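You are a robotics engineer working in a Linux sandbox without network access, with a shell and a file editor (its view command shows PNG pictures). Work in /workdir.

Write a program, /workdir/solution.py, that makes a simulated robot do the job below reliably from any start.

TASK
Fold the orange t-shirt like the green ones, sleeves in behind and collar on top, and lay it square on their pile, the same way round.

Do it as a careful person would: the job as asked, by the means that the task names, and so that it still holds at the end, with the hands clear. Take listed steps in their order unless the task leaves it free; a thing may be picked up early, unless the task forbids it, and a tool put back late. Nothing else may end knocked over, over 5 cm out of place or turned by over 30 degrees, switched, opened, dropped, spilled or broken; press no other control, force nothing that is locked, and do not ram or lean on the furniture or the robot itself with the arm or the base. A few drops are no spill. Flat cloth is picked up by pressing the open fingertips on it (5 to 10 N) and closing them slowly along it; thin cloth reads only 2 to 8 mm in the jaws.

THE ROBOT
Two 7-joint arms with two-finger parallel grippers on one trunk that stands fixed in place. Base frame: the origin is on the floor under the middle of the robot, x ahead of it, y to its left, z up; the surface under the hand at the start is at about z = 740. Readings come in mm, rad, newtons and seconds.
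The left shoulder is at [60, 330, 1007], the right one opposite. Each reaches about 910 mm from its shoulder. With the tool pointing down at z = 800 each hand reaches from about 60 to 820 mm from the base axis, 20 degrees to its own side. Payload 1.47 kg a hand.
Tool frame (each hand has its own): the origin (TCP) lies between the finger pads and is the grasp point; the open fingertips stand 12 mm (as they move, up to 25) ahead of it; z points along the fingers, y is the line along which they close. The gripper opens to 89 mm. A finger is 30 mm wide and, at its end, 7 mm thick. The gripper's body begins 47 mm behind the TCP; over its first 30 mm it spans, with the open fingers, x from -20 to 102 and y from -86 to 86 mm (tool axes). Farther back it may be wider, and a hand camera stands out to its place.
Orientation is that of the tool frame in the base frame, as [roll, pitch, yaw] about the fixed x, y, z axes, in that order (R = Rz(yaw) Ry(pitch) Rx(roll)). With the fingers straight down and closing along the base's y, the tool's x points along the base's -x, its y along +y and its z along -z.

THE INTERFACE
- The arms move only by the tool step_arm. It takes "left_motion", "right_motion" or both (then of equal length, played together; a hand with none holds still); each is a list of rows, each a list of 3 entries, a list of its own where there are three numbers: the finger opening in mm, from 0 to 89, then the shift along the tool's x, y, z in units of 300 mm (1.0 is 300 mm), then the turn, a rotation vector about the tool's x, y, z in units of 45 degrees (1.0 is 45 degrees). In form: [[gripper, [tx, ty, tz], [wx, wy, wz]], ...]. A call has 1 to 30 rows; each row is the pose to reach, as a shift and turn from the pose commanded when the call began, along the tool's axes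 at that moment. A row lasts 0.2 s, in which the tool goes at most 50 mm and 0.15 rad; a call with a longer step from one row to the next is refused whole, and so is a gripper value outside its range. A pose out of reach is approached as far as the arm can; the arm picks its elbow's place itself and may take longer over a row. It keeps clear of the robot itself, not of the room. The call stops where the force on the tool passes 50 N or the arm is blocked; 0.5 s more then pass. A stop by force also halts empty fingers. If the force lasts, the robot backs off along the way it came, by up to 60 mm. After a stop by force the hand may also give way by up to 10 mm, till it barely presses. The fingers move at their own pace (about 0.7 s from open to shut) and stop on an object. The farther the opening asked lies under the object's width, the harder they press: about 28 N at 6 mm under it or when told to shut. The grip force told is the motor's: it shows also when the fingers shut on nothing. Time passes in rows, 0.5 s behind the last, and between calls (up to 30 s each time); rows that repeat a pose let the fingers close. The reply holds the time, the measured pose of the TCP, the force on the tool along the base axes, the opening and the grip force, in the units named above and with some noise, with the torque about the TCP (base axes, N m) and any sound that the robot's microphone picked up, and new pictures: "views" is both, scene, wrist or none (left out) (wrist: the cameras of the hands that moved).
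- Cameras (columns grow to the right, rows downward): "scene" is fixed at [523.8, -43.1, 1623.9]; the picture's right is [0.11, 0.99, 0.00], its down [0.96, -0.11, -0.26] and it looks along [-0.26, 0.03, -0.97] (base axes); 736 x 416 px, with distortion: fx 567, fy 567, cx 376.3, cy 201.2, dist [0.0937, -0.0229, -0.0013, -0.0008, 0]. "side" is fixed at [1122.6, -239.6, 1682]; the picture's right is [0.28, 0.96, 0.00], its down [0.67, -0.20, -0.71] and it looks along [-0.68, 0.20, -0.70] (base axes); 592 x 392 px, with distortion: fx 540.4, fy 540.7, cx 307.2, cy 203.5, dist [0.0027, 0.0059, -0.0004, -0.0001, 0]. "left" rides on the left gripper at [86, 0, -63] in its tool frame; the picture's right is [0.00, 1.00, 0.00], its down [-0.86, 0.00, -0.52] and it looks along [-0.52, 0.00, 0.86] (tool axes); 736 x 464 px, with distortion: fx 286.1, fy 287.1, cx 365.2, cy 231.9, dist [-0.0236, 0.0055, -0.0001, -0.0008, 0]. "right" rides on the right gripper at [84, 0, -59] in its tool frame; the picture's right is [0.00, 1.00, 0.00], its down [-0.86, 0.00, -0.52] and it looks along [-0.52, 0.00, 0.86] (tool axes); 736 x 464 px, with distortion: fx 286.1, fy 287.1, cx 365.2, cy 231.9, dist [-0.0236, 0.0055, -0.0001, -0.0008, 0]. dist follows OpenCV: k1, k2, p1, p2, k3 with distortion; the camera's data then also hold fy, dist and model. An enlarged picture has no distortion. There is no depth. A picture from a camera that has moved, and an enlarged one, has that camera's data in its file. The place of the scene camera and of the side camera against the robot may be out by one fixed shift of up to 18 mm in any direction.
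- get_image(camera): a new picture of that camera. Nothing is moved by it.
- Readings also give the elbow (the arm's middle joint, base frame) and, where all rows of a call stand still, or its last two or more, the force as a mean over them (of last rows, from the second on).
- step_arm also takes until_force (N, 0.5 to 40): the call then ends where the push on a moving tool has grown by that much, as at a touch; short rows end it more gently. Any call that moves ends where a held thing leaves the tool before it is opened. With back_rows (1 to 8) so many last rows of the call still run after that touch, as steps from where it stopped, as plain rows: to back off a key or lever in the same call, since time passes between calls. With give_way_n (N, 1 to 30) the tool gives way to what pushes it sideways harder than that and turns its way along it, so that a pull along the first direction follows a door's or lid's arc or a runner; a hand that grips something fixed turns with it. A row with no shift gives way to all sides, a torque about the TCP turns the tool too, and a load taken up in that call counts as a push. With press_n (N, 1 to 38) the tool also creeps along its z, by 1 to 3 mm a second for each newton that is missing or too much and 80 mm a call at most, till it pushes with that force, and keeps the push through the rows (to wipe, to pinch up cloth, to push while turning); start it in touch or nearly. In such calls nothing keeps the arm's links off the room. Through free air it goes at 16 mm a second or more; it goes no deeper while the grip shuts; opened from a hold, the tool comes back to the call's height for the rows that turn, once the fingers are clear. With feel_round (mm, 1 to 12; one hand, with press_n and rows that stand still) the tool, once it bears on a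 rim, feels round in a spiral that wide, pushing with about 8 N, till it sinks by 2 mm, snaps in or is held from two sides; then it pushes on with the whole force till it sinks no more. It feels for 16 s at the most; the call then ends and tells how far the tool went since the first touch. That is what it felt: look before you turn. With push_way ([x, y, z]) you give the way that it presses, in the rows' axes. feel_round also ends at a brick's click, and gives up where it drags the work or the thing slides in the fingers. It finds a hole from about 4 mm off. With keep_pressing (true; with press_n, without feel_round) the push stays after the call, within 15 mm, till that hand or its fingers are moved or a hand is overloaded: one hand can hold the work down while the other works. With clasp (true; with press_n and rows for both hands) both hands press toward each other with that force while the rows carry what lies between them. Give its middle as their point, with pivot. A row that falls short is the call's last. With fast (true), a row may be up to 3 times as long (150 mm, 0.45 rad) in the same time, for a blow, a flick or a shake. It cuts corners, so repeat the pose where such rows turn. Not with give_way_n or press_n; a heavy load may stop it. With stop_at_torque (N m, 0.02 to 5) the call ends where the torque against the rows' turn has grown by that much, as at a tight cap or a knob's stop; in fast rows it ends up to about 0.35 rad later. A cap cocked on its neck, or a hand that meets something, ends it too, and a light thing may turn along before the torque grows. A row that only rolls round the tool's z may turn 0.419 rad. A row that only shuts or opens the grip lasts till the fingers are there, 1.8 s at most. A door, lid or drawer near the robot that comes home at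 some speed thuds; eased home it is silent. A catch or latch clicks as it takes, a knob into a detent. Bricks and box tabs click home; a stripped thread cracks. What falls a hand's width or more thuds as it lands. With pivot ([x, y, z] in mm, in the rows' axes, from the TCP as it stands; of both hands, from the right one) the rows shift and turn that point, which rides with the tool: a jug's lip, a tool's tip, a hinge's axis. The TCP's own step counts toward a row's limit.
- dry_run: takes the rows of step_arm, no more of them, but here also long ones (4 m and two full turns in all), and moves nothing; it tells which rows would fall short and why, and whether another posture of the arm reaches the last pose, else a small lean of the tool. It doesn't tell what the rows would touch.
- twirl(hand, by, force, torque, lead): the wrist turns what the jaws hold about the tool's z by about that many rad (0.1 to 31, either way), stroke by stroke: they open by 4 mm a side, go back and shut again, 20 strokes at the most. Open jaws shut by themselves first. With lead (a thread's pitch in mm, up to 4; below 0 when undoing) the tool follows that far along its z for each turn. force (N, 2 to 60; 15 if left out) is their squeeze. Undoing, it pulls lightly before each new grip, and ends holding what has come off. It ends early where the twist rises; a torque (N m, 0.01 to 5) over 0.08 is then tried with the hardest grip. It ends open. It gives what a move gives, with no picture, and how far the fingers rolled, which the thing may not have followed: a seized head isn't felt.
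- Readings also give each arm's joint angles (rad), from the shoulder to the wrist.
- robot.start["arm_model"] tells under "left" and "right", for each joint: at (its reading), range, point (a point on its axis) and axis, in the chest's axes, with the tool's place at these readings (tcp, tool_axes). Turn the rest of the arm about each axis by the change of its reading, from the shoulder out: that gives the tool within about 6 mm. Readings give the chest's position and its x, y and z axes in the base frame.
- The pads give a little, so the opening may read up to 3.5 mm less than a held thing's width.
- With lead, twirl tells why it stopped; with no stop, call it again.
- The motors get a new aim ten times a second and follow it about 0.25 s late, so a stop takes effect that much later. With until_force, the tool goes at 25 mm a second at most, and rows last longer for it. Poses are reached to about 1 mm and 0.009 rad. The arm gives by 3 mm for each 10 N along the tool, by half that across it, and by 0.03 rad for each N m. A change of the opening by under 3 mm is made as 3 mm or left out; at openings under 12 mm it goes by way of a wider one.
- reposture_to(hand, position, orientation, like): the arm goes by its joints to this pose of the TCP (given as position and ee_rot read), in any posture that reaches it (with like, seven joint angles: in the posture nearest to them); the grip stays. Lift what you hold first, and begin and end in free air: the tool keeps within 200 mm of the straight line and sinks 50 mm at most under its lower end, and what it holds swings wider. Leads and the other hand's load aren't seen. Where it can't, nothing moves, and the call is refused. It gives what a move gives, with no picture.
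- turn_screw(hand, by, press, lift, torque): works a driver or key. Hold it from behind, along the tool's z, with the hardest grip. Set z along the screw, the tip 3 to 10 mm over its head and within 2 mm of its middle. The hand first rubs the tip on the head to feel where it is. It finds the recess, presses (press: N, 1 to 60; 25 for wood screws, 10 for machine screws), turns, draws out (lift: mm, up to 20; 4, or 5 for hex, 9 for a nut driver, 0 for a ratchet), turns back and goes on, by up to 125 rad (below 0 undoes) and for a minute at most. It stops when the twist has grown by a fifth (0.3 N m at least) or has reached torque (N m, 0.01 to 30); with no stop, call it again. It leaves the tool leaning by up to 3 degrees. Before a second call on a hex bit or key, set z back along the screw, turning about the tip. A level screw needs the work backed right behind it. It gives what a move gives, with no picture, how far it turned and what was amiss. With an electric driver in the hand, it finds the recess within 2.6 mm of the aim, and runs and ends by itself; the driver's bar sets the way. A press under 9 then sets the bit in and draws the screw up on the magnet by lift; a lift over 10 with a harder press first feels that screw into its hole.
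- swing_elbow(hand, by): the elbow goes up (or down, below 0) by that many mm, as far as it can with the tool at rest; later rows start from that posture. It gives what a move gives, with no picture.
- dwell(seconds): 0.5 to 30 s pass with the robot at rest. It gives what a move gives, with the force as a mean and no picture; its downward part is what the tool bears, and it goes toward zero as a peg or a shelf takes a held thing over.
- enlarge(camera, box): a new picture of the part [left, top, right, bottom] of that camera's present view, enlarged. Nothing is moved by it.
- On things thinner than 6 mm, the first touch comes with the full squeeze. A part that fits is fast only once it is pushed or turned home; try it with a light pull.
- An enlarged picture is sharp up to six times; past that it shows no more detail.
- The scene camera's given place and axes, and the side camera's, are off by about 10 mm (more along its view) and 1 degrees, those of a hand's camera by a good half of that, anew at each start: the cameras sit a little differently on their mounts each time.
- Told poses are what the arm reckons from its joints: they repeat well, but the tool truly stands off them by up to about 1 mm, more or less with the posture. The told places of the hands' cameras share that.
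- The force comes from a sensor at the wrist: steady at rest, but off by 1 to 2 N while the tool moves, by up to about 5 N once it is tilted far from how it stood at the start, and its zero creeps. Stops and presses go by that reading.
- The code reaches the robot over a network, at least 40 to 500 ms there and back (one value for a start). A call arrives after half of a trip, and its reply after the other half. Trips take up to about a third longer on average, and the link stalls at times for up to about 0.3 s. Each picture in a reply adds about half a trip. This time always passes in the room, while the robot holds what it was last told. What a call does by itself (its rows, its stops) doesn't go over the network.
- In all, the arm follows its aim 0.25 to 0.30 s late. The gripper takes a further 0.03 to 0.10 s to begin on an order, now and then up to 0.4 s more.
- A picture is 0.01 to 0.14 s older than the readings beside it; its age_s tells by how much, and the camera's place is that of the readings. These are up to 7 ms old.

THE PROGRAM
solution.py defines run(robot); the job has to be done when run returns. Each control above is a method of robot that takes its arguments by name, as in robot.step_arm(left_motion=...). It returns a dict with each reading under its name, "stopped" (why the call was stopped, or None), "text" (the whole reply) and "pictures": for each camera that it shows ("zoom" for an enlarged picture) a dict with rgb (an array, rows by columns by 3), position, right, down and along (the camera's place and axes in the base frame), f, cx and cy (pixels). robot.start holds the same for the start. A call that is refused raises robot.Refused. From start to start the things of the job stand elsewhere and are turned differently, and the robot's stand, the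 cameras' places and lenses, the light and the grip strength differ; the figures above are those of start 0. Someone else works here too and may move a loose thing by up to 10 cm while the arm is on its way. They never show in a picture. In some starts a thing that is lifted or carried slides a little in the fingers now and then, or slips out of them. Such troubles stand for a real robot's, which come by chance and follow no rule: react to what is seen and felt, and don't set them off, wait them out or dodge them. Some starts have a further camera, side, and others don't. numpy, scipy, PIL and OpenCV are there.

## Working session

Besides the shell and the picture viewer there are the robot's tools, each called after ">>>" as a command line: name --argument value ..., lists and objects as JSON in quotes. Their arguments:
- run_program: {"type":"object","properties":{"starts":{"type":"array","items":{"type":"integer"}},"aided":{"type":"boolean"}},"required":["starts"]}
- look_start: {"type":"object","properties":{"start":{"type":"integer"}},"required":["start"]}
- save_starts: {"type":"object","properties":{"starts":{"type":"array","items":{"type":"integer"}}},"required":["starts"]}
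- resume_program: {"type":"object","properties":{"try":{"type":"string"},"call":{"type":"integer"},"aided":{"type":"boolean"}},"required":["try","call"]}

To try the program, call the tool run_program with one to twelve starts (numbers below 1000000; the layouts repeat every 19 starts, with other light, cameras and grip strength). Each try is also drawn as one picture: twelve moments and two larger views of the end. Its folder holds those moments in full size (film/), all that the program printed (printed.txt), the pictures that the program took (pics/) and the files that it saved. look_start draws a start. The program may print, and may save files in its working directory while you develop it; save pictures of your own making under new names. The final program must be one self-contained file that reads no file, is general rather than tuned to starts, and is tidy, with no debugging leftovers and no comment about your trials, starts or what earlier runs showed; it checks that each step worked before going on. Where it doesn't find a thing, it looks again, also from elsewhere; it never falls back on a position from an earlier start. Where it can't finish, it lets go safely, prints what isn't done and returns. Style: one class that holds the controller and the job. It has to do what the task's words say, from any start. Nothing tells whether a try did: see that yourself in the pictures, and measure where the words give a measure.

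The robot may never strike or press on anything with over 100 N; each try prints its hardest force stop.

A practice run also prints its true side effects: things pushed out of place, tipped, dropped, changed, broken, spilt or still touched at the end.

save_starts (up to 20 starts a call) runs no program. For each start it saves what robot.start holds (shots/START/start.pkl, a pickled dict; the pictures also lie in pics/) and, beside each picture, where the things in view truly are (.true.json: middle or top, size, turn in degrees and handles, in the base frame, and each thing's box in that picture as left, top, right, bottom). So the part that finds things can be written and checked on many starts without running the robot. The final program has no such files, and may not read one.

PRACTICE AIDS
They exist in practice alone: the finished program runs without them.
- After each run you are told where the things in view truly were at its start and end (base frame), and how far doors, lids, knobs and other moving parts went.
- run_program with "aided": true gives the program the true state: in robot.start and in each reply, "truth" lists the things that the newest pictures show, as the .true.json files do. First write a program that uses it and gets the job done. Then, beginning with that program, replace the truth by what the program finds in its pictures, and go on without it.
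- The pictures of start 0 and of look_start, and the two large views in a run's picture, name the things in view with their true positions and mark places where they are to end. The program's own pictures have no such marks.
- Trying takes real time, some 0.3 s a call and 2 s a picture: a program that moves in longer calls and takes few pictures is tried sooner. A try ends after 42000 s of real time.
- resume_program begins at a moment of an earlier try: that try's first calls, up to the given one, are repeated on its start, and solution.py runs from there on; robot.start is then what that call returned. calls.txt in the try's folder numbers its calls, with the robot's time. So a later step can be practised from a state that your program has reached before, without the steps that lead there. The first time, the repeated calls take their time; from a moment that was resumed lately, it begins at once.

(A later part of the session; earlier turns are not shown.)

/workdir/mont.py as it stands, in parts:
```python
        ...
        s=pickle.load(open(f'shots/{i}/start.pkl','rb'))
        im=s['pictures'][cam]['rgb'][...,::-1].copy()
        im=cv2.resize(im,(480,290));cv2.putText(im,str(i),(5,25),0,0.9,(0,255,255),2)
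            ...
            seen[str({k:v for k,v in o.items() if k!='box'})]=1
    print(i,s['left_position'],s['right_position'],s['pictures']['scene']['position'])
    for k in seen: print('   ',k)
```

View /workdir/viz/m_scene.png

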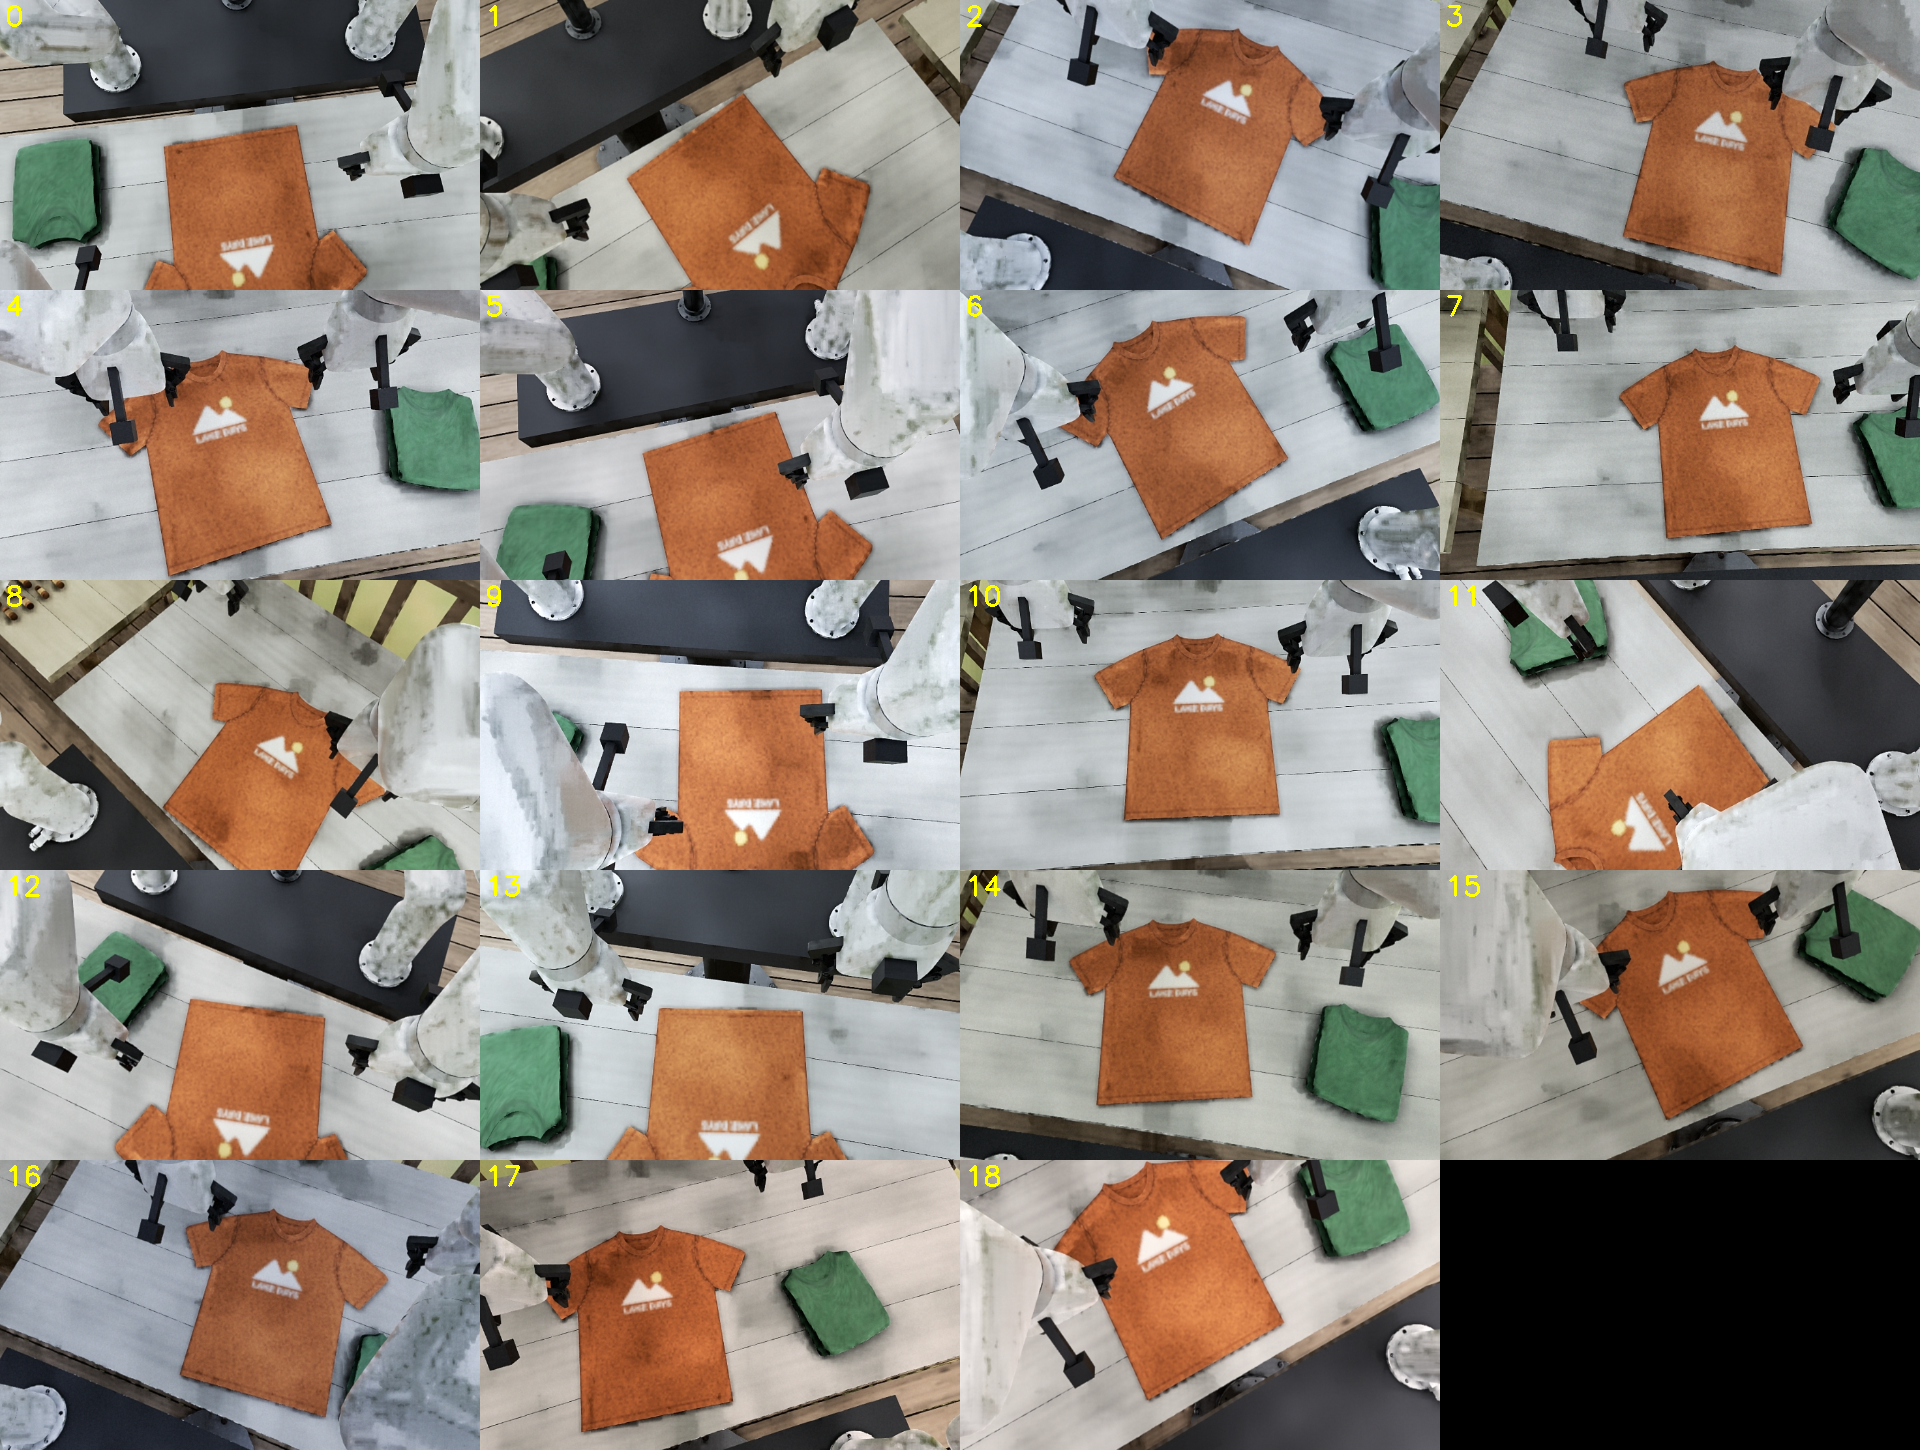

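View /workdir/viz/m_side.png

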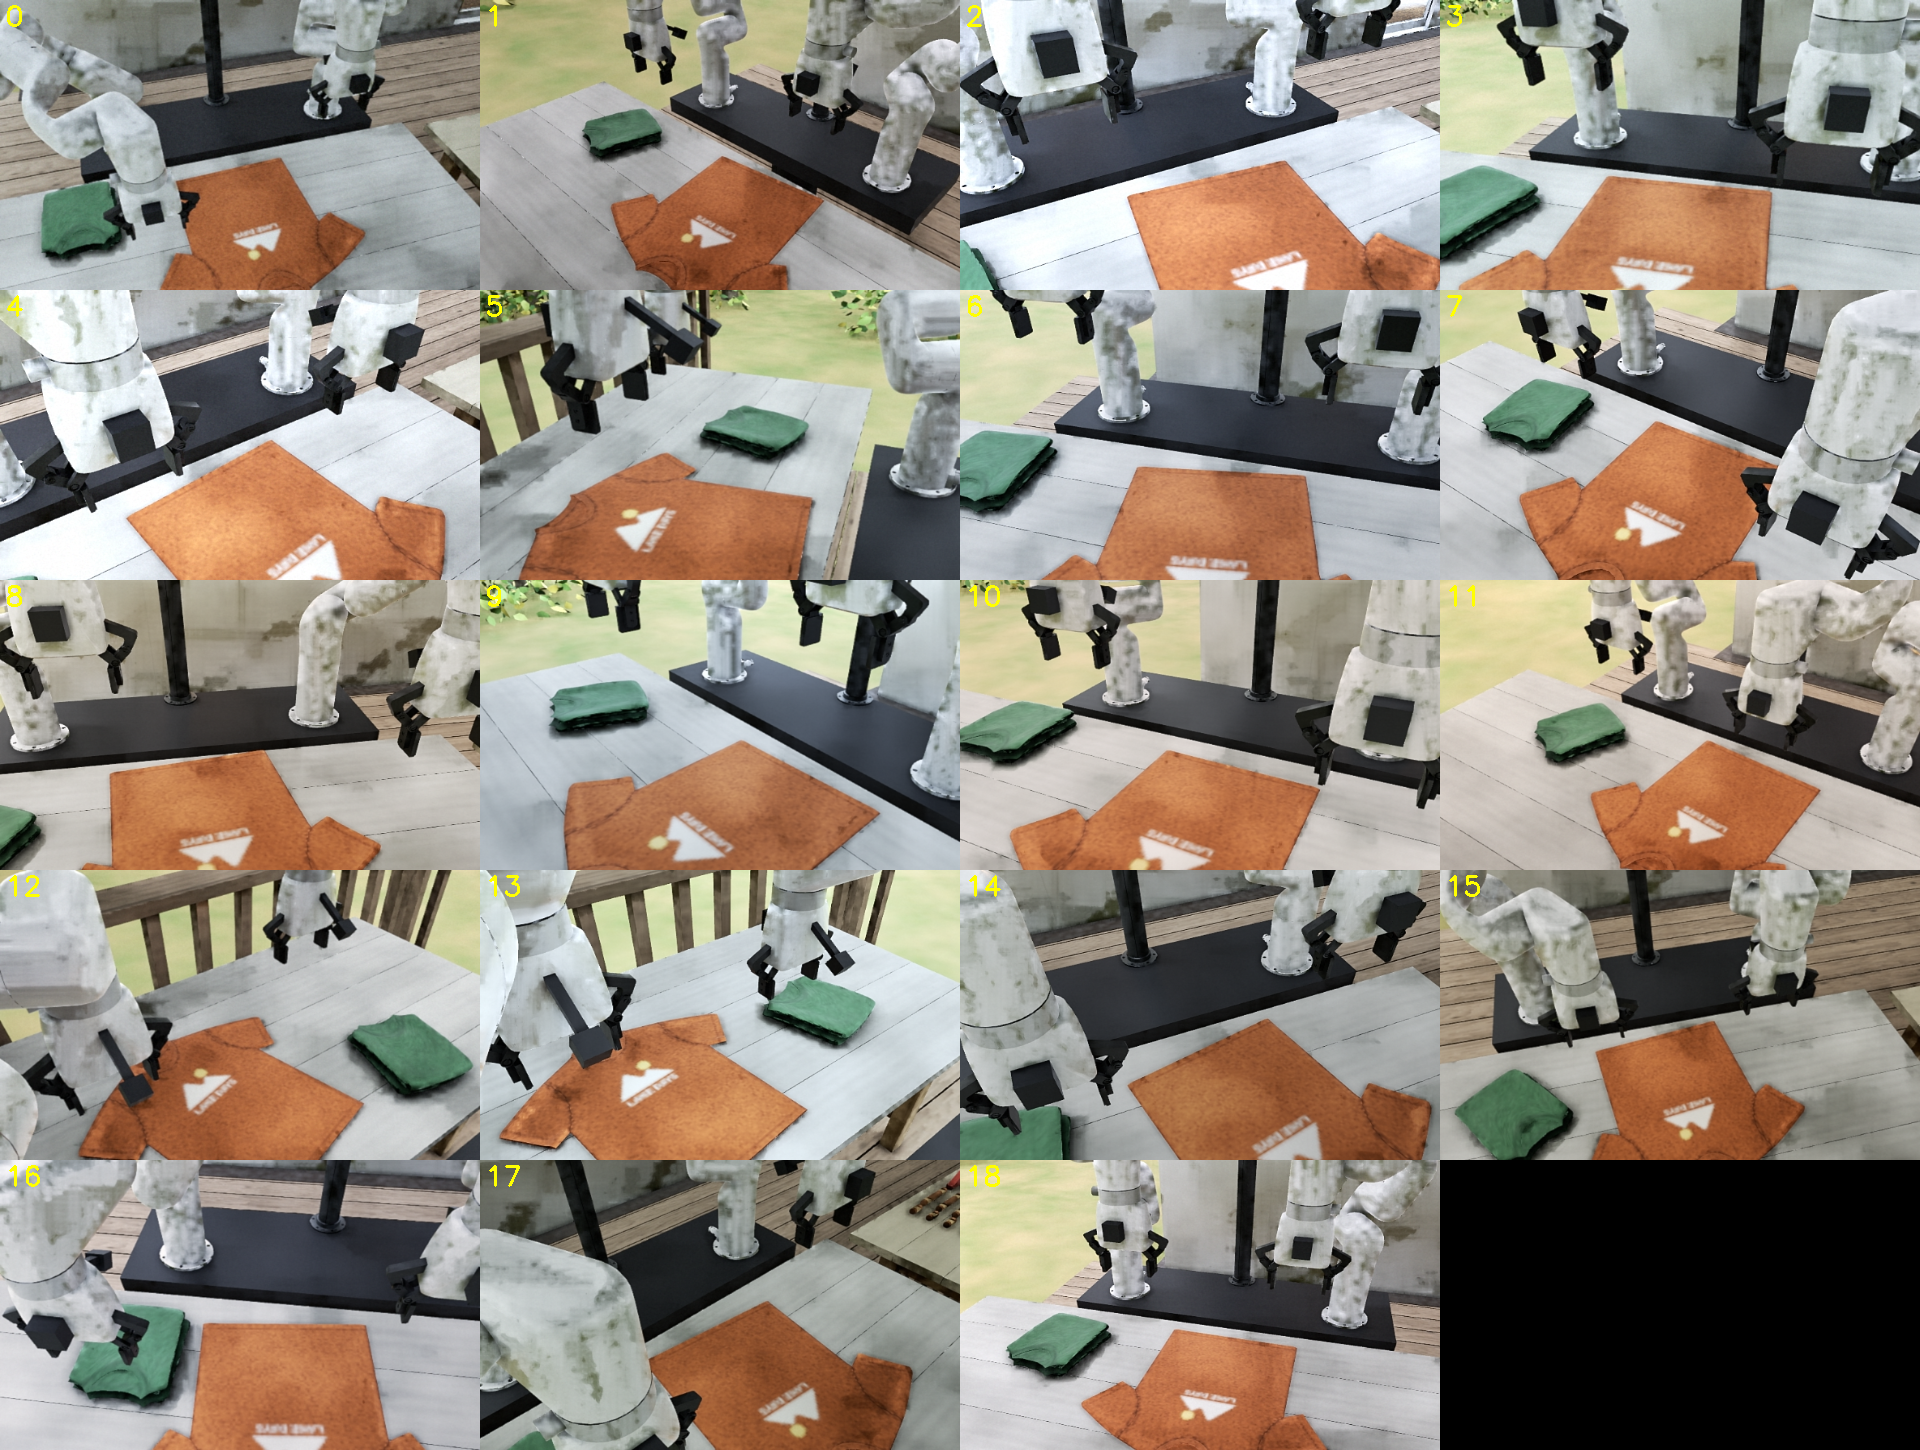

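```bash
cd /workdir; mkdir -p dev; cat > dev/lib.py <<'E'
import numpy as np, cv2, time, os, json, pickle
from scipy.spatial.transform import Rotation as Rot, Slerp
np.set_printoptions(precision=1, suppress=True, linewidth=200)
DOWN = np.diag([-1., 1., -1.])
def Rz(a): return Rot.from_euler('z', a, degrees=True).as_matrix()
def ori(yaw=0, lean=0, toward=0):
    """tool down, turned by yaw; fingers leaning by `lean` deg toward the compass direction `toward`"""
    t = np.radians(toward)
    ax = np.array([np.sin(t), -np.cos(t), 0])
    return Rot.from_rotvec(ax*np.radians(lean)).as_matrix() @ Rz(yaw) @ DOWN
class X:
    def __init__(s, robot):
        s.r = robot; s.last = robot.start; s.t0 = time.time()
        s.g = {h: (89. if s.last[h+'_gripper_width'] > 85 else (0. if s.last[h+'_gripper_width'] < 12 else s.last[h+'_gripper_width'])) for h in ('left', 'right')}
        s.truth = robot.start.get('truth'); s.n = 0
    def pose(s, h):
        return np.array(s.last[h+'_position'], float), Rot.from_euler('xyz', s.last[h+'_ee_rot']).as_matrix()
    def rep(s, tag):
        L = s.last
        print(f"[{tag}] t={L['clock']} real={time.time()-s.t0:.0f} stop={L['stopped']}")
        for h in ('left', 'right'):
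            print('    ', h, L[h+'_position'], 'F', L[h+'_contact_force'], 'w', L[h+'_gripper_width'], 'gf', L[h+'_gripper_force'])
    def call(s, **kw):
        s.last = s.r.step_arm(**kw)
        if s.last.get('truth'): s.truth = s.last['truth']
        return s.last
    def rows(s, paths, tag='', **kw):
        """paths: hand -> list of (p,R,g)"""
        n = len(next(iter(paths.values())))
        for a in range(0, n, 30):
            args = {}
            for h, path in paths.items():
                p0, R0 = s.pose(h)
                args[h+'_motion'] = [[float(g), (R0.T@(p-p0)/300).tolist(), (Rot.from_matrix(R0.T@R).as_rotvec()/(np.pi/4)).tolist()] for p, R, g in path[a:a+30]]
                s.g[h] = path[a:a+30][-1][2]
            k = dict(kw)
            if a+30 < n: k.pop('views', None)
            s.call(**args, **k)
            if s.last['stopped']: break
        s.rep(tag)
        return s.last
    def go(s, tag='', step=40., rstep=0.12, **kw):
        """left=[(p,R,g),...] waypoints; None keeps"""
        W = {h: kw.pop(h) for h in ('left', 'right') if h in kw}
        W = {h: (w if isinstance(w, list) else [w]) for h, w in W.items()}
        cur = {h: (*s.pose(h), s.g[h]) for h in W}
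        paths = {h: [] for h in W}
        for i in range(len(next(iter(W.values())))):
            nxt = {}; n = 1
            for h in W:
                w = list(W[h][i]) + [None]*3
                nxt[h] = tuple(cur[h][j] if w[j] is None else (np.array(w[j], float) if j < 2 else w[j]) for j in range(3))
                n = max(n, np.linalg.norm(nxt[h][0]-cur[h][0])/step, Rot.from_matrix(cur[h][1].T@nxt[h][1]).magnitude()/rstep)
            n = int(np.ceil(n))
            for h in W:
                rv = Rot.from_matrix(cur[h][1].T@nxt[h][1]).as_rotvec()
                for k in range(1, n+1):
                    f = k/n
                    paths[h].append((cur[h][0]*(1-f)+nxt[h][0]*f, cur[h][1]@Rot.from_rotvec(rv*f).as_matrix(), nxt[h][2]))
            cur = nxt
        return s.rows(paths, tag, **kw)
    def thing(s, name):
        T = s.truth['things'] if isinstance(s.truth, dict) else s.truth
        return [t for t in T if name in t['name']]
    def pic(s, cam):
        r = s.r.get_image(camera=cam)
        if r.get('truth'): s.truth = r['truth']
        return r['pictures'][cam]
    def zoom(s, cam, P, half=80):
        pc = s.r.start['pictures'][cam] if cam in s.r.start.get('pictures', {}) else s.pic(cam)
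        d = np.array(P, float)-pc['position']; z = d@pc['along']
        u = pc['cx']+pc['f']*(d@pc['right'])/z; v = pc['cy']+pc['f']*(d@pc['down'])/z
        H, W = pc['rgb'].shape[:2]; a = half*pc['f']/z; b = a*H/W
        u = np.clip(u, a, W-a); v = np.clip(v, b, H-b)
        return s.r.enlarge(camera=cam, box=[int(u-a), int(v-b), int(u+a), int(v+b)])
E
cat > dev/e1.py <<'E'
def run(robot):
    x = X(robot)
    print(os.getcwd(), os.listdir('.'))
    print(x.truth)
    x.go('look', left=([300, 60, 900], ori(0), 50), right=([400, -464, 950], ori(0), 89), views='both')
    # pinch at the hem with left, closing along y
    x.go('down', left=([285, 40, 775], ori(0), 50), views='wrist')
    x.go('touch', left=([285, 40, 750], ori(0), 50), step=5, until_force=4, views='wrist')
    print(x.last['text'])
    p, R = x.pose('left')
    x.rows({'left': [(p, R, g) for g in [50,50,50]+list(np.linspace(46, 0, 12))+[0,0]]}, 'pinch', press_n=7, views='both')
    print(x.last['text'])
    x.go('lift', left=([285, 40, 860], None, 0), step=15, views='both')
    x.zoom('side', [285, 40, 800], 150)
    x.go('lift', left=([385, 40, 1000], None, 0), step=20, views='both')
    x.zoom('side', [385, 40, 850], 250)
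    print(x.truth)
E
cat > dev/mk.sh <<'E'
#!/bin/bash
cd /workdir; cat dev/lib.py "$@" > solution.py; python3 -m py_compile solution.py
E
chmod +x dev/mk.sh; dev/mk.sh dev/e1.py
```

```text
(no output)
```

>>> run_program --starts '[0]' --aided true

```text
start 0: the program ran to its end; ended at 16 s after 8 calls; force stops 0; side effects: deck tee is still touched; picture: runs/002_start0/film.png
truly, at the start (base frame, mm): orange t-shirt middle [495.0, -47.0, 742.0], its own corners (two of the hem, then the upper outer ends) [[257.0, 111.0, 742.0], [270.0, -222.0, 742.0], [620.0, -294.0, 743.0], [600.0, 210.0, 743.0]], the middle of its top edge [698.0, -39.0, 742.0], 100% lying open; folded green t-shirt middle [347.0, -464.0, 771.0], turned -89.0 degrees; folded green t-shirt middle [357.0, -460.0, 750.0], turned -92.0 degrees
truly, at the end (base frame, mm): orange t-shirt middle [490.0, -8.0, 799.0], its own corners (two of the hem, then the upper outer ends) [[354.0, 49.0, 932.0], [364.0, 77.0, 742.0], [534.0, -253.0, 743.0], [530.0, 203.0, 741.0]], the middle of its top edge [661.0, -29.0, 742.0], 59% lying open; folded green t-shirt middle [347.0, -464.0, 771.0], turned -89.0 degrees; folded green t-shirt middle [357.0, -460.0, 750.0], turned -92.0 degrees
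0]
right_gripper_width: 88.8
right_gripper_force: 0.0
right_joint angles: [-2.105, 0.981, 2.039, 2.354, -0.845, 1.445, -2.8]
right_elbow: [-17.1, -552.1, 1190.1]
left joints allow a turn about the tool's z of: [0.873, -5.411]
chest position: [-0.1, 0.0, 1007.0]
chest axes: [[1.0, 0.0, 0.0], [0.0, 1.0, 0.0], [0.0, 0.0, 1.0]]
stopped in row 5 (left hand): the force on the tool changed by as much as was asked; the commanded pose now lies on the row's line, as far along as the tool got
[pinch] t=10.2 real=45 stop=None
     left [286.7, 38.9, 767.4] F [0.4, 0.8, 7.0] w 6.5 gf 16.4
     right [399.6, -464.1, 950.7] F [-0.4, -0.2, 0.3] w 88.8 gf 0.2
clock: 10.2
left_position: [286.7, 38.9, 767.4]
left_ee_rot: [-3.135, 0.007, -3.14]
left_contact_force: [0.4, 0.8, 7.0]
left_mean force: [-0.04, 0.55, 7.18]
left_wrist_torque: [0.06, 0.0, 0.0]
left_gripper_width: 6.5
left_gripper_force: 16.4
left_joint angles: [0.846, 0.093, 0.061, 2.627, -0.017, 0.414, -2.217]
left_elbow: [110.0, 268.9, 1294.1]
right_position: [399.6, -464.1, 950.7]
right_ee_rot: [-3.141, -0.002, -3.14]
right_contact_force: [-0.4, -0.2, 0.3]
right_mean force: [-0.42, -0.2, 0.21]
right_wrist_torque: [0.03, -0.06, 0.0]
right_gripper_width: 88.8
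right_gripper_force: 0.2
right_joint angles: [-2.105, 0.981, 2.039, 2.354, -0.845, 1.445, -2.798]
right_elbow: [-17.1, -552.1, 1190.1]
left joints allow a turn about the tool's z of: [0.873, -5.411]
chest position: [-0.2, 0.0, 1007.0]
chest axes: [[1.0, 0.0, 0.0001], [0.0, 1.0, 0.0], [-0.0001, 0.0, 1.0]]
[lift] t=12.6 real=68 stop=None
     left [284.6, 40.3, 857.4] F [0.4, 0.0, 0.0] w 6.5 gf 15.4
     right [399.8, -464.2, 950.6] F [-0.2, -0.3, 0.1] w 88.8 gf 0.0
[lift] t=15.8 real=101 stop=None
     left [385.2, 40.8, 1000.0] F [0.1, -0.1, -0.4] w 6.5 gf 16.0
     right [399.7, -464.1, 950.6] F [-0.4, -0.3, 0.1] w 88.8 gf 0.0
[{'name': 'orange t-shirt', 'centre': [490.0, -8.0, 799.0], 'corners': [[355.0, 48.0, 932.0], [522.0, -257.0, 743.0], [681.0, -83.0, 742.0], [519.0, 208.0, 742.0]], 'top_z': 988.0, 'own_corners': [[355.0, 48.0, 932.0], [363.0, 76.0, 742.0], [534.0, -253.0, 743.0], [531.0, 203.0, 741.0]], 'lies_open': 0.59, 'neck': [661.0, -29.0, 742.0]}, {'name': 'folded green t-shirt', 'centre': [347.0, -464.0, 771.0], 'size': [189.0, 229.0, 21.0], 'yaw': -89.0, 'tilt': 0, 'foot_top_z': [761.0, 782.0]}, {'name': 'folded green t-shirt', 'centre': [357.0, -460.0, 750.0], 'size': [189.0, 229.0, 21.0], 'yaw': -92.0, 'tilt': 0, 'foot_top_z': [738.0, 762.0]}]
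```

```bash
cd /workdir; ls -R runs/002_start0 | head -60; head -30 runs/002_start0/printed.txt; cat runs/002_start0/calls.txt
```

```text
runs/002_start0:
calls.txt
film
film.png
pics
printed.txt
solution.py

runs/002_start0/film:
00_0s.png
01_0s.png
02_2s.png
03_2s.png
04_10s.png
05_10s.png
06_13s.png
07_13s.png
08_16s.png
09_16s.png
10_16s.png
11_16s.png

runs/002_start0/pics:
000_left.json
000_left.png
000_right.json
000_right.png
000_scene.json
000_scene.png
000_side.json
000_side.png
001_left.json
001_left.png
001_right.json
001_right.png
001_scene.json
001_scene.png
002_left.json
002_left.png
003_left.json
003_left.png
004_left.json
004_left.png
004_scene.json
004_scene.png
005_left.json
005_left.png
005_scene.json
005_scene.png
006_zoom.json
006_zoom.png
007_left.json
007_left.png
007_scene.json
007_scene.png
008_zoom.json
008_zoom.png
/workdir/runs/002_start0 ['.link', 'solution.py', 'printed.txt', 'pics']
[{'name': 'orange t-shirt', 'centre': [495.0, -47.0, 742.0], 'corners': [[257.0, 111.0, 742.0], [270.0, -222.0, 742.0], [620.0, -294.0, 743.0], [600.0, 210.0, 743.0]], 'top_z': 748.0, 'own_corners': [[257.0, 111.0, 742.0], [270.0, -222.0, 742.0], [620.0, -294.0, 743.0], [600.0, 210.0, 743.0]], 'lies_open': 1.0, 'neck': [698.0, -39.0, 742.0]}, {'name': 'folded green t-shirt', 'centre': [347.0, -464.0, 771.0], 'size': [189.0, 229.0, 21.0], 'yaw': -89.0, 'tilt': 0, 'foot_top_z': [761.0, 782.0]}, {'name': 'folded green t-shirt', 'centre': [357.0, -460.0, 750.0], 'size': [189.0, 229.0, 21.0], 'yaw': -92.0, 'tilt': 0, 'foot_top_z': [738.0, 762.0]}]
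[look] t=2.1 real=2 stop=None
     left [299.6, 59.8, 899.8] F [-0.3, -0.4, 0.3] w 49.9 gf 0.2
     right [399.6, -464.0, 950.7] F [-0.3, -0.1, 0.2] w 88.8 gf 0.0
[down] t=4.0 real=4 stop=None
     left [285.1, 40.1, 775.2] F [-0.4, -0.2, 0.0] w 49.9 gf 0.0
     right [399.6, -464.1, 950.6] F [-0.3, -0.3, 0.2] w 88.8 gf 0.1
[touch] t=5.7 real=12 stop=stopped in row 5 (left hand): the force on the tool changed by as much as was asked; the commanded pose now lies on the row's line, as far along as the tool got
     left [285.7, 39.3, 765.8] F [0.4, -0.3, 1.9] w 49.9 gf 0.0
     right [399.7, -464.1, 950.7] F [-0.4, -0.2, 0.2] w 88.8 gf 0.0
clock: 5.7
left_position: [285.7, 39.3, 765.8]
left_ee_rot: [3.141, 0.0, 3.14]
left_contact_force: [0.4, -0.3, 1.9]
left_wrist_torque: [0.02, -0.03, -0.01]
left_gripper_width: 49.9
left_gripper_force: 0.0
left_joint angles: [0.848, 0.098, 0.059, 2.621, -0.014, 0.421, -2.222]
left_elbow: [111.1, 267.0, 1292.9]
right_position: [399.7, -464.1, 950.7]
right_ee_rot: [-3.141, -0.002, -3.14]
right_contact_force: [-0.4, -0.2, 0.2]
right_wrist_torque: [0.04, -0.05, 0.0]
right_gripper_width: 88.8
right_gripper_force: 0.0
right_joint angles: [-2.105, 0.981, 2.039, 2.354, -0.845, 1.445, -2.8]
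right_elbow: [-17.1, -552.1, 1190.1]
left joints allow a turn about the tool's z of: [0.873, -5.411]
chest position: [-0.1, 0.0, 1007.0]
1 2.1 s step_arm
2 4.0 s step_arm
3 5.7 s step_arm
4 10.2 s step_arm
5 12.6 s step_arm
6 13.1 s enlarge
7 15.8 s step_arm
8 16.2 s enlarge
```

View /workdir/runs/002_start0/film.png

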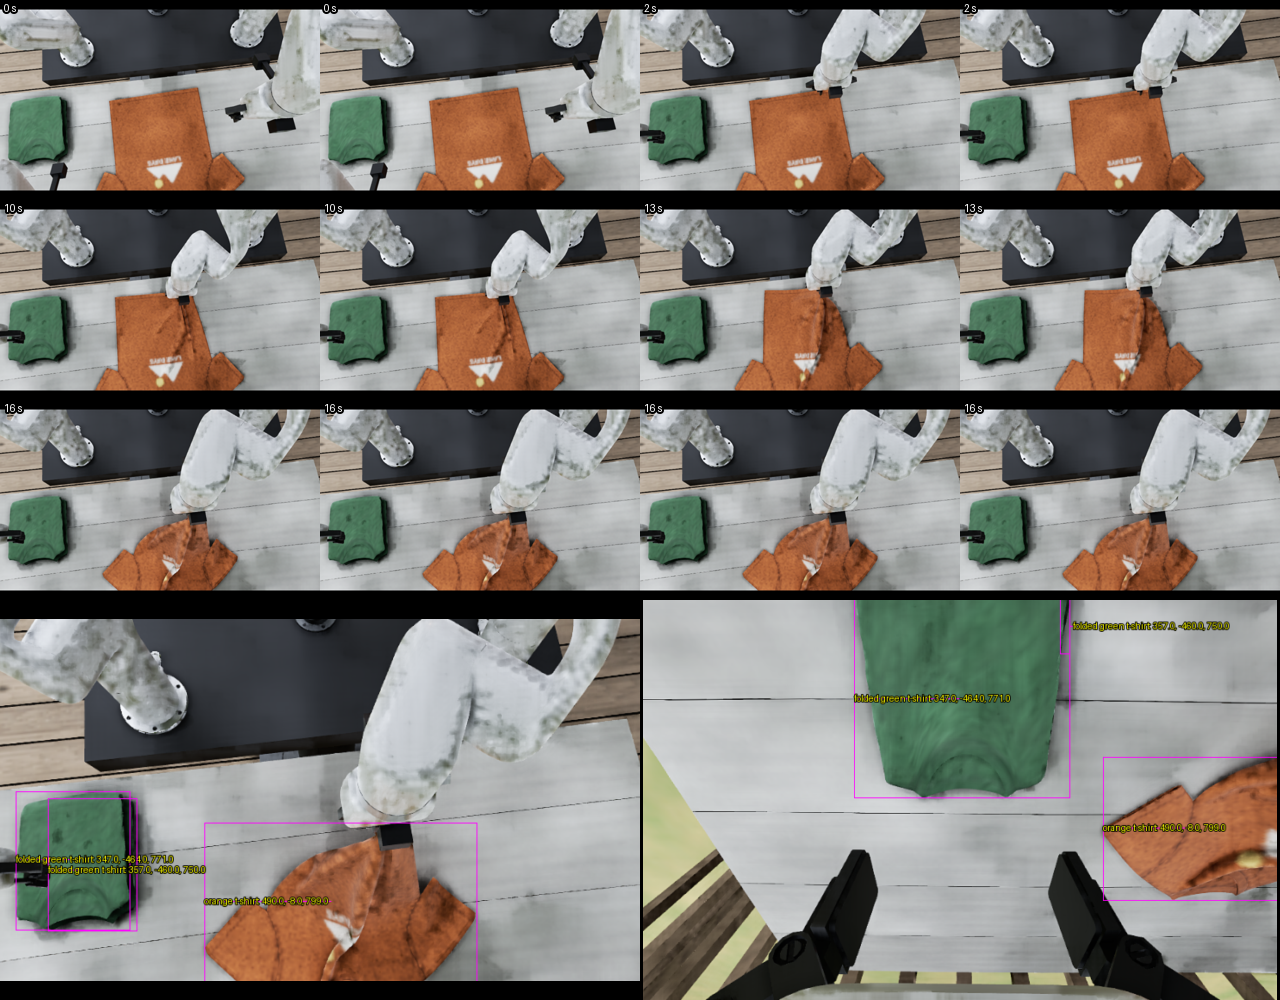

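```bash
cd /workdir; cat > dev/m.py <<'E'
import sys,cv2,numpy as np,glob
# usage: m.py out cols w files...
out,cols,w=sys.argv[1],int(sys.argv[2]),int(sys.argv[3]); fs=sys.argv[4:]
h=int(w*0.63); ims=[]
for f in fs:
    im=cv2.imread(f); s=min(w/im.shape[1],h/im.shape[0]); im=cv2.resize(im,None,fx=s,fy=s,interpolation=cv2.INTER_AREA)
    c=np.zeros((h,w,3),np.uint8); c[:im.shape[0],:im.shape[1]]=im[:h,:w]
    p=f.split('/'); lab=(p[1] if len(p)>2 else '')+' '+p[-1][:-4]
    cv2.putText(c,lab,(4,16),0,0.5,(0,0,0),3);cv2.putText(c,lab,(4,16),0,0.5,(0,255,255),1); ims.append(c)
while len(ims)%cols: ims.append(np.zeros_like(ims[0]))
cv2.imwrite(out,np.vstack([np.hstack(ims[i:i+cols]) for i in range(0,len(ims),cols)]))
E
P=runs/002_start0/pics; python3 dev/m.py viz/a.png 2 736 $P/003_left.png $P/004_left.png $P/005_left.png $P/006_zoom.png $P/007_left.png $P/008_zoom.png
```

```text
(no output)
```

View /workdir/viz/a.png

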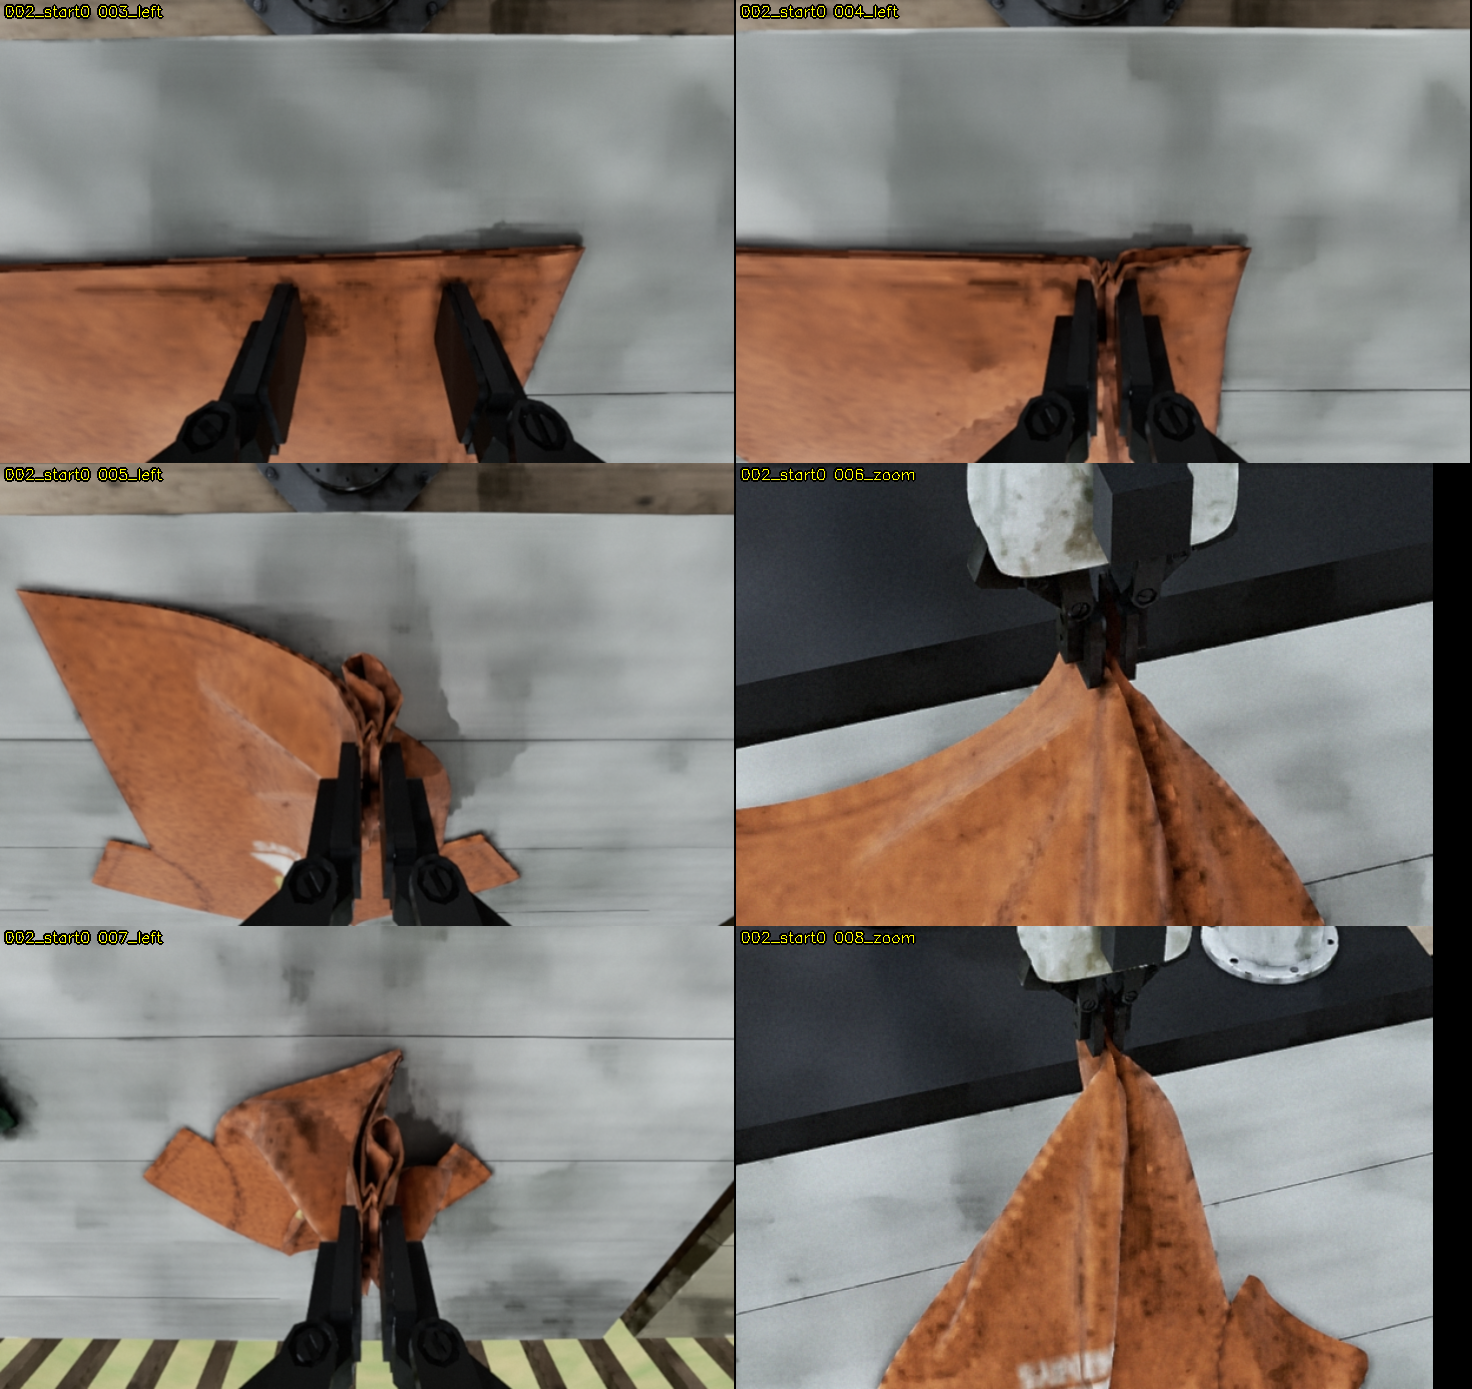

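```bash
cd /workdir; cat > dev/rect.py <<'E'
import numpy as np,cv2,json,pickle
def load(png):
    c=json.load(open(png[:-4]+'.json')); c={k:(np.array(v) if isinstance(v,list) else v) for k,v in c.items()}
    c['rgb']=cv2.imread(png)[...,::-1].copy(); return c
def project(c,P):
    d=np.asarray(P,float)-c['position']; z=d@c['along']; zz=np.where(z>1,z,np.nan)
    x=d@c['right']/zz; y=d@c['down']/zz
    k1,k2,p1,p2,k3=c.get('dist',np.zeros(5)); r2=x*x+y*y; f=1+k1*r2+k2*r2**2+k3*r2**3
    xd=x*f+2*p1*x*y+p2*(r2+2*x*x); yd=y*f+p1*(r2+2*y*y)+2*p2*x*y
    bad=r2>3
    return np.where(bad,np.nan,c['cx']+c['f']*xd),np.where(bad,np.nan,c['cy']+c.get('fy',c['f'])*yd)
def top(c,z,o,yaw,ur,vr,s=1.,grid=True):
    """picture with +u up, +v left"""
    u=np.arange(ur[1],ur[0],-1/s); v=np.arange(vr[1],vr[0],-1/s); U,V=np.meshgrid(u,v,indexing='ij')
    a=np.radians(yaw); P=np.stack([o[0]+U*np.cos(a)-V*np.sin(a),o[1]+U*np.sin(a)+V*np.cos(a),U*0+z],-1)
    px,py=project(c,P); im=cv2.remap(c['rgb'],np.nan_to_num(px,nan=-9).astype('f4'),np.nan_to_num(py,nan=-9).astype('f4'),cv2.INTER_LINEAR)[...,::-1].copy()
    if grid:
        g=im.copy()
        for k in range(-1000,1000,50):
            r=int((ur[1]-k)*s); q=int((vr[1]-k)*s)
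            cv2.line(g,(0,r),(9999,r),(255,0,0),1); cv2.line(g,(q,0),(q,9999),(255,0,0),1)
            cv2.putText(im,str(k),(2,r-2),0,0.4,(255,0,0),1);cv2.putText(im,str(k),(q+2,12),0,0.4,(255,0,0),1)
        im=cv2.addWeighted(im,.75,g,.25,0)
    return im
E
python3 - <<'E'
import sys; sys.path.insert(0,'dev')
from rect import *
c=load('shots/10/pics/000_scene.png')
a=top(c,744,(273.5,79),np.degrees(np.arctan2(68-79,708-273.5)),(-50,500),(-300,300),1.5)
c=load('shots/17/pics/000_scene.png')
b=top(c,780,(392,-405),11,(-137.5,137.5),(-150,150),3)
cv2.imwrite('viz/a.png',np.hstack([a[:820],b[:820]]))
E
```

```text
(no output)
```

View /workdir/viz/a.png

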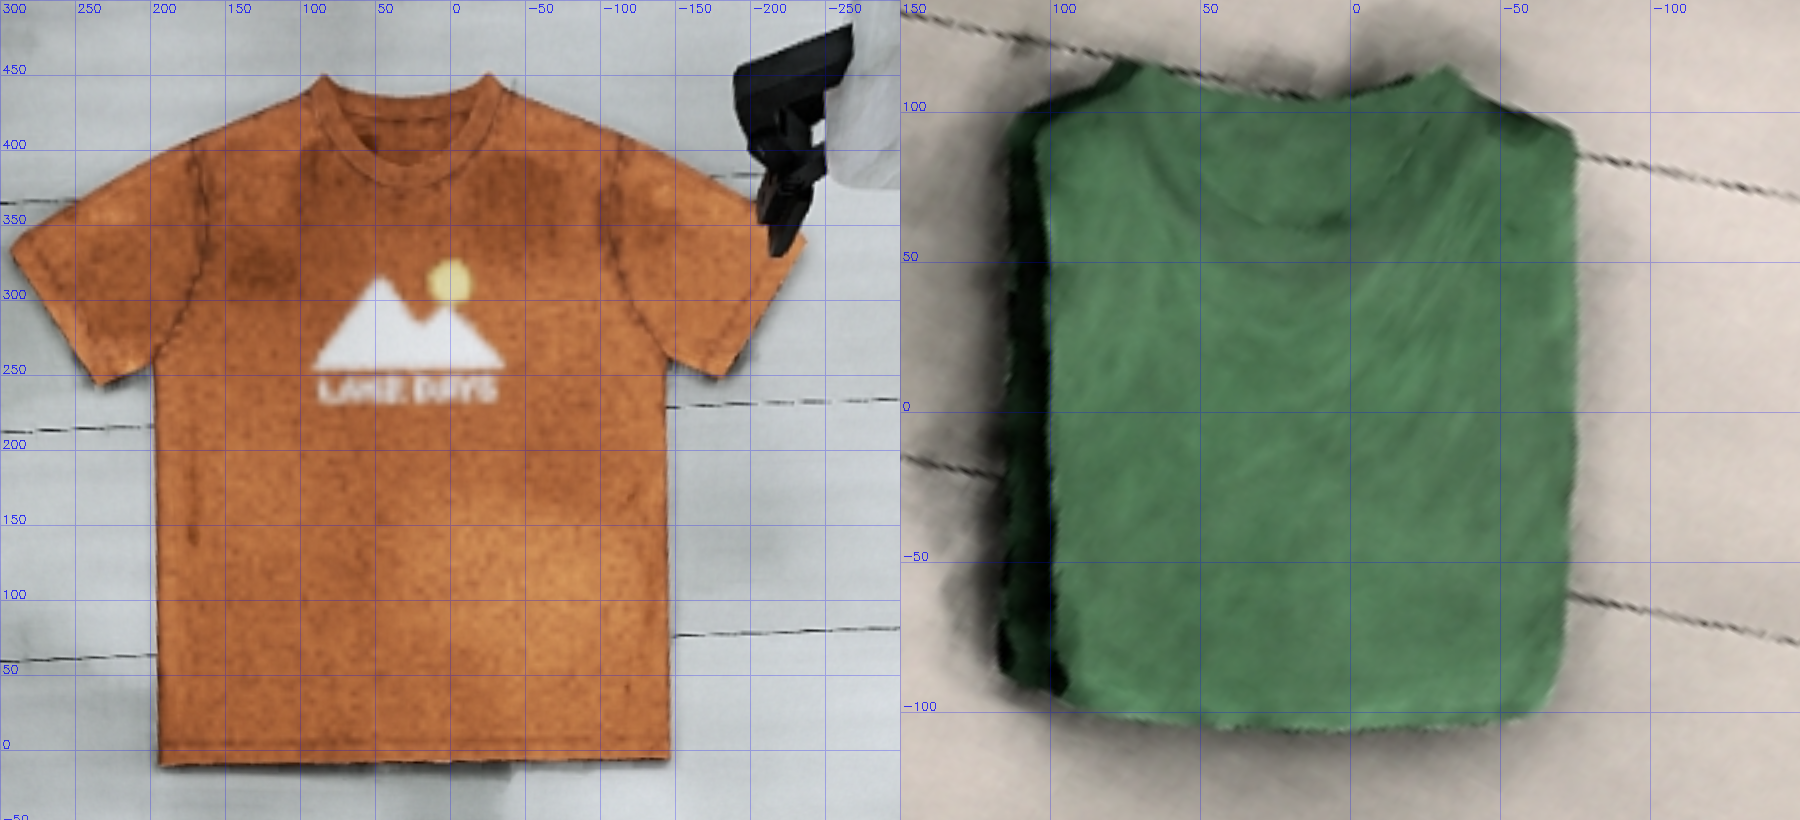

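```bash
cd /workdir; cat > dev/common.py <<'E'
def frame(x):
    t = x.thing('orange')[0]; c = np.array(t['own_corners'])
    o = (c[0]+c[1])/2; d = np.array(t['neck'])-o; yaw = np.degrees(np.arctan2(d[1], d[0])); o[2] = 0
    return o, yaw
def pinch(x, hands, w0, n=10, force=7, **kw):
    paths = {}
    for h in hands:
        p, R = x.pose(h)
        paths[h] = [(p, R, g) for g in [w0]*4+list(np.linspace(w0, 0, n+1))[1:]+[0, 0]]
    return x.rows(paths, 'pinch', press_n=force, **kw)
TIP = 25.
def tcp(tip, R): return np.array(tip, float)-TIP*R[:, 2]
def side_fold(x, o, yaw, s, far, near, w0=36, V=92, H=185, back=160, over=45, lean=35, stretch=5, look=True):
    P = lambda u, v, z: o+Rz(yaw)@[u, v, 0]+[0, 0, z]
    U = {far: 405, near: 22}; sg = {far: 1, near: -1}
    R0 = ori(yaw)
    x.go('above', **{h: [(P(U[h], s*V, 860), R0, w0), (P(U[h], s*V, 768), R0, w0)] for h in U})
    pinch(x, U, w0, views='both')
    def wp(h, v, hh, l, st=stretch):
        R = ori(yaw, l, yaw-90*s)
        return (tcp(P(U[h]+sg[h]*st/2, s*v, 743+hh), R), R, 0)
    x.go('lift', step=20, views='both', **{h: [wp(h, V-10, 30, 0, 0), wp(h, V-back, H, lean)] for h in U})
    if look: x.zoom('side', P(220, 0, 830), 330)
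    x.go('half', step=20, views='both', **{h: [wp(h, (2*V-back+over)/2, H/2, lean)] for h in U})
    if look: x.zoom('side', P(220, 0, 800), 330)
    x.go('lay', step=15, views='both', **{h: [wp(h, V+over-10, 14, lean), wp(h, V+over, 8, lean)] for h in U})
    if look: x.zoom('side', P(220, s*40, 760), 330)
    x.go('open', **{h: [(None, None, 20)]*3 for h in U})
    x.go('away', step=12, views='both', **{h: [wp(h, V+over+35, 25, lean)[:2]+(20,), wp(h, V+over+60, 120, lean/2)[:2]+(20,)] for h in U})
    if look: x.zoom('side', P(220, s*40, 760), 330)
    print(x.thing('orange'))
E
cat > dev/e2.py <<'E'
def run(robot):
    x = X(robot)
    o, yaw = frame(x); print(o, yaw)
    x.go('pre', left=([600, 250, 950], None, 50), right=([300, -100, 950], None, 50))
    side_fold(x, o, yaw, 1, 'left', 'right')
    x.go('clear', left=([450, 420, 1000], ori(0), 50), right=([350, -300, 1000], ori(0), 50), views='both')
    print(x.thing('orange'))
E
dev/mk.sh dev/common.py dev/e2.py
```

```text
(no output)
```

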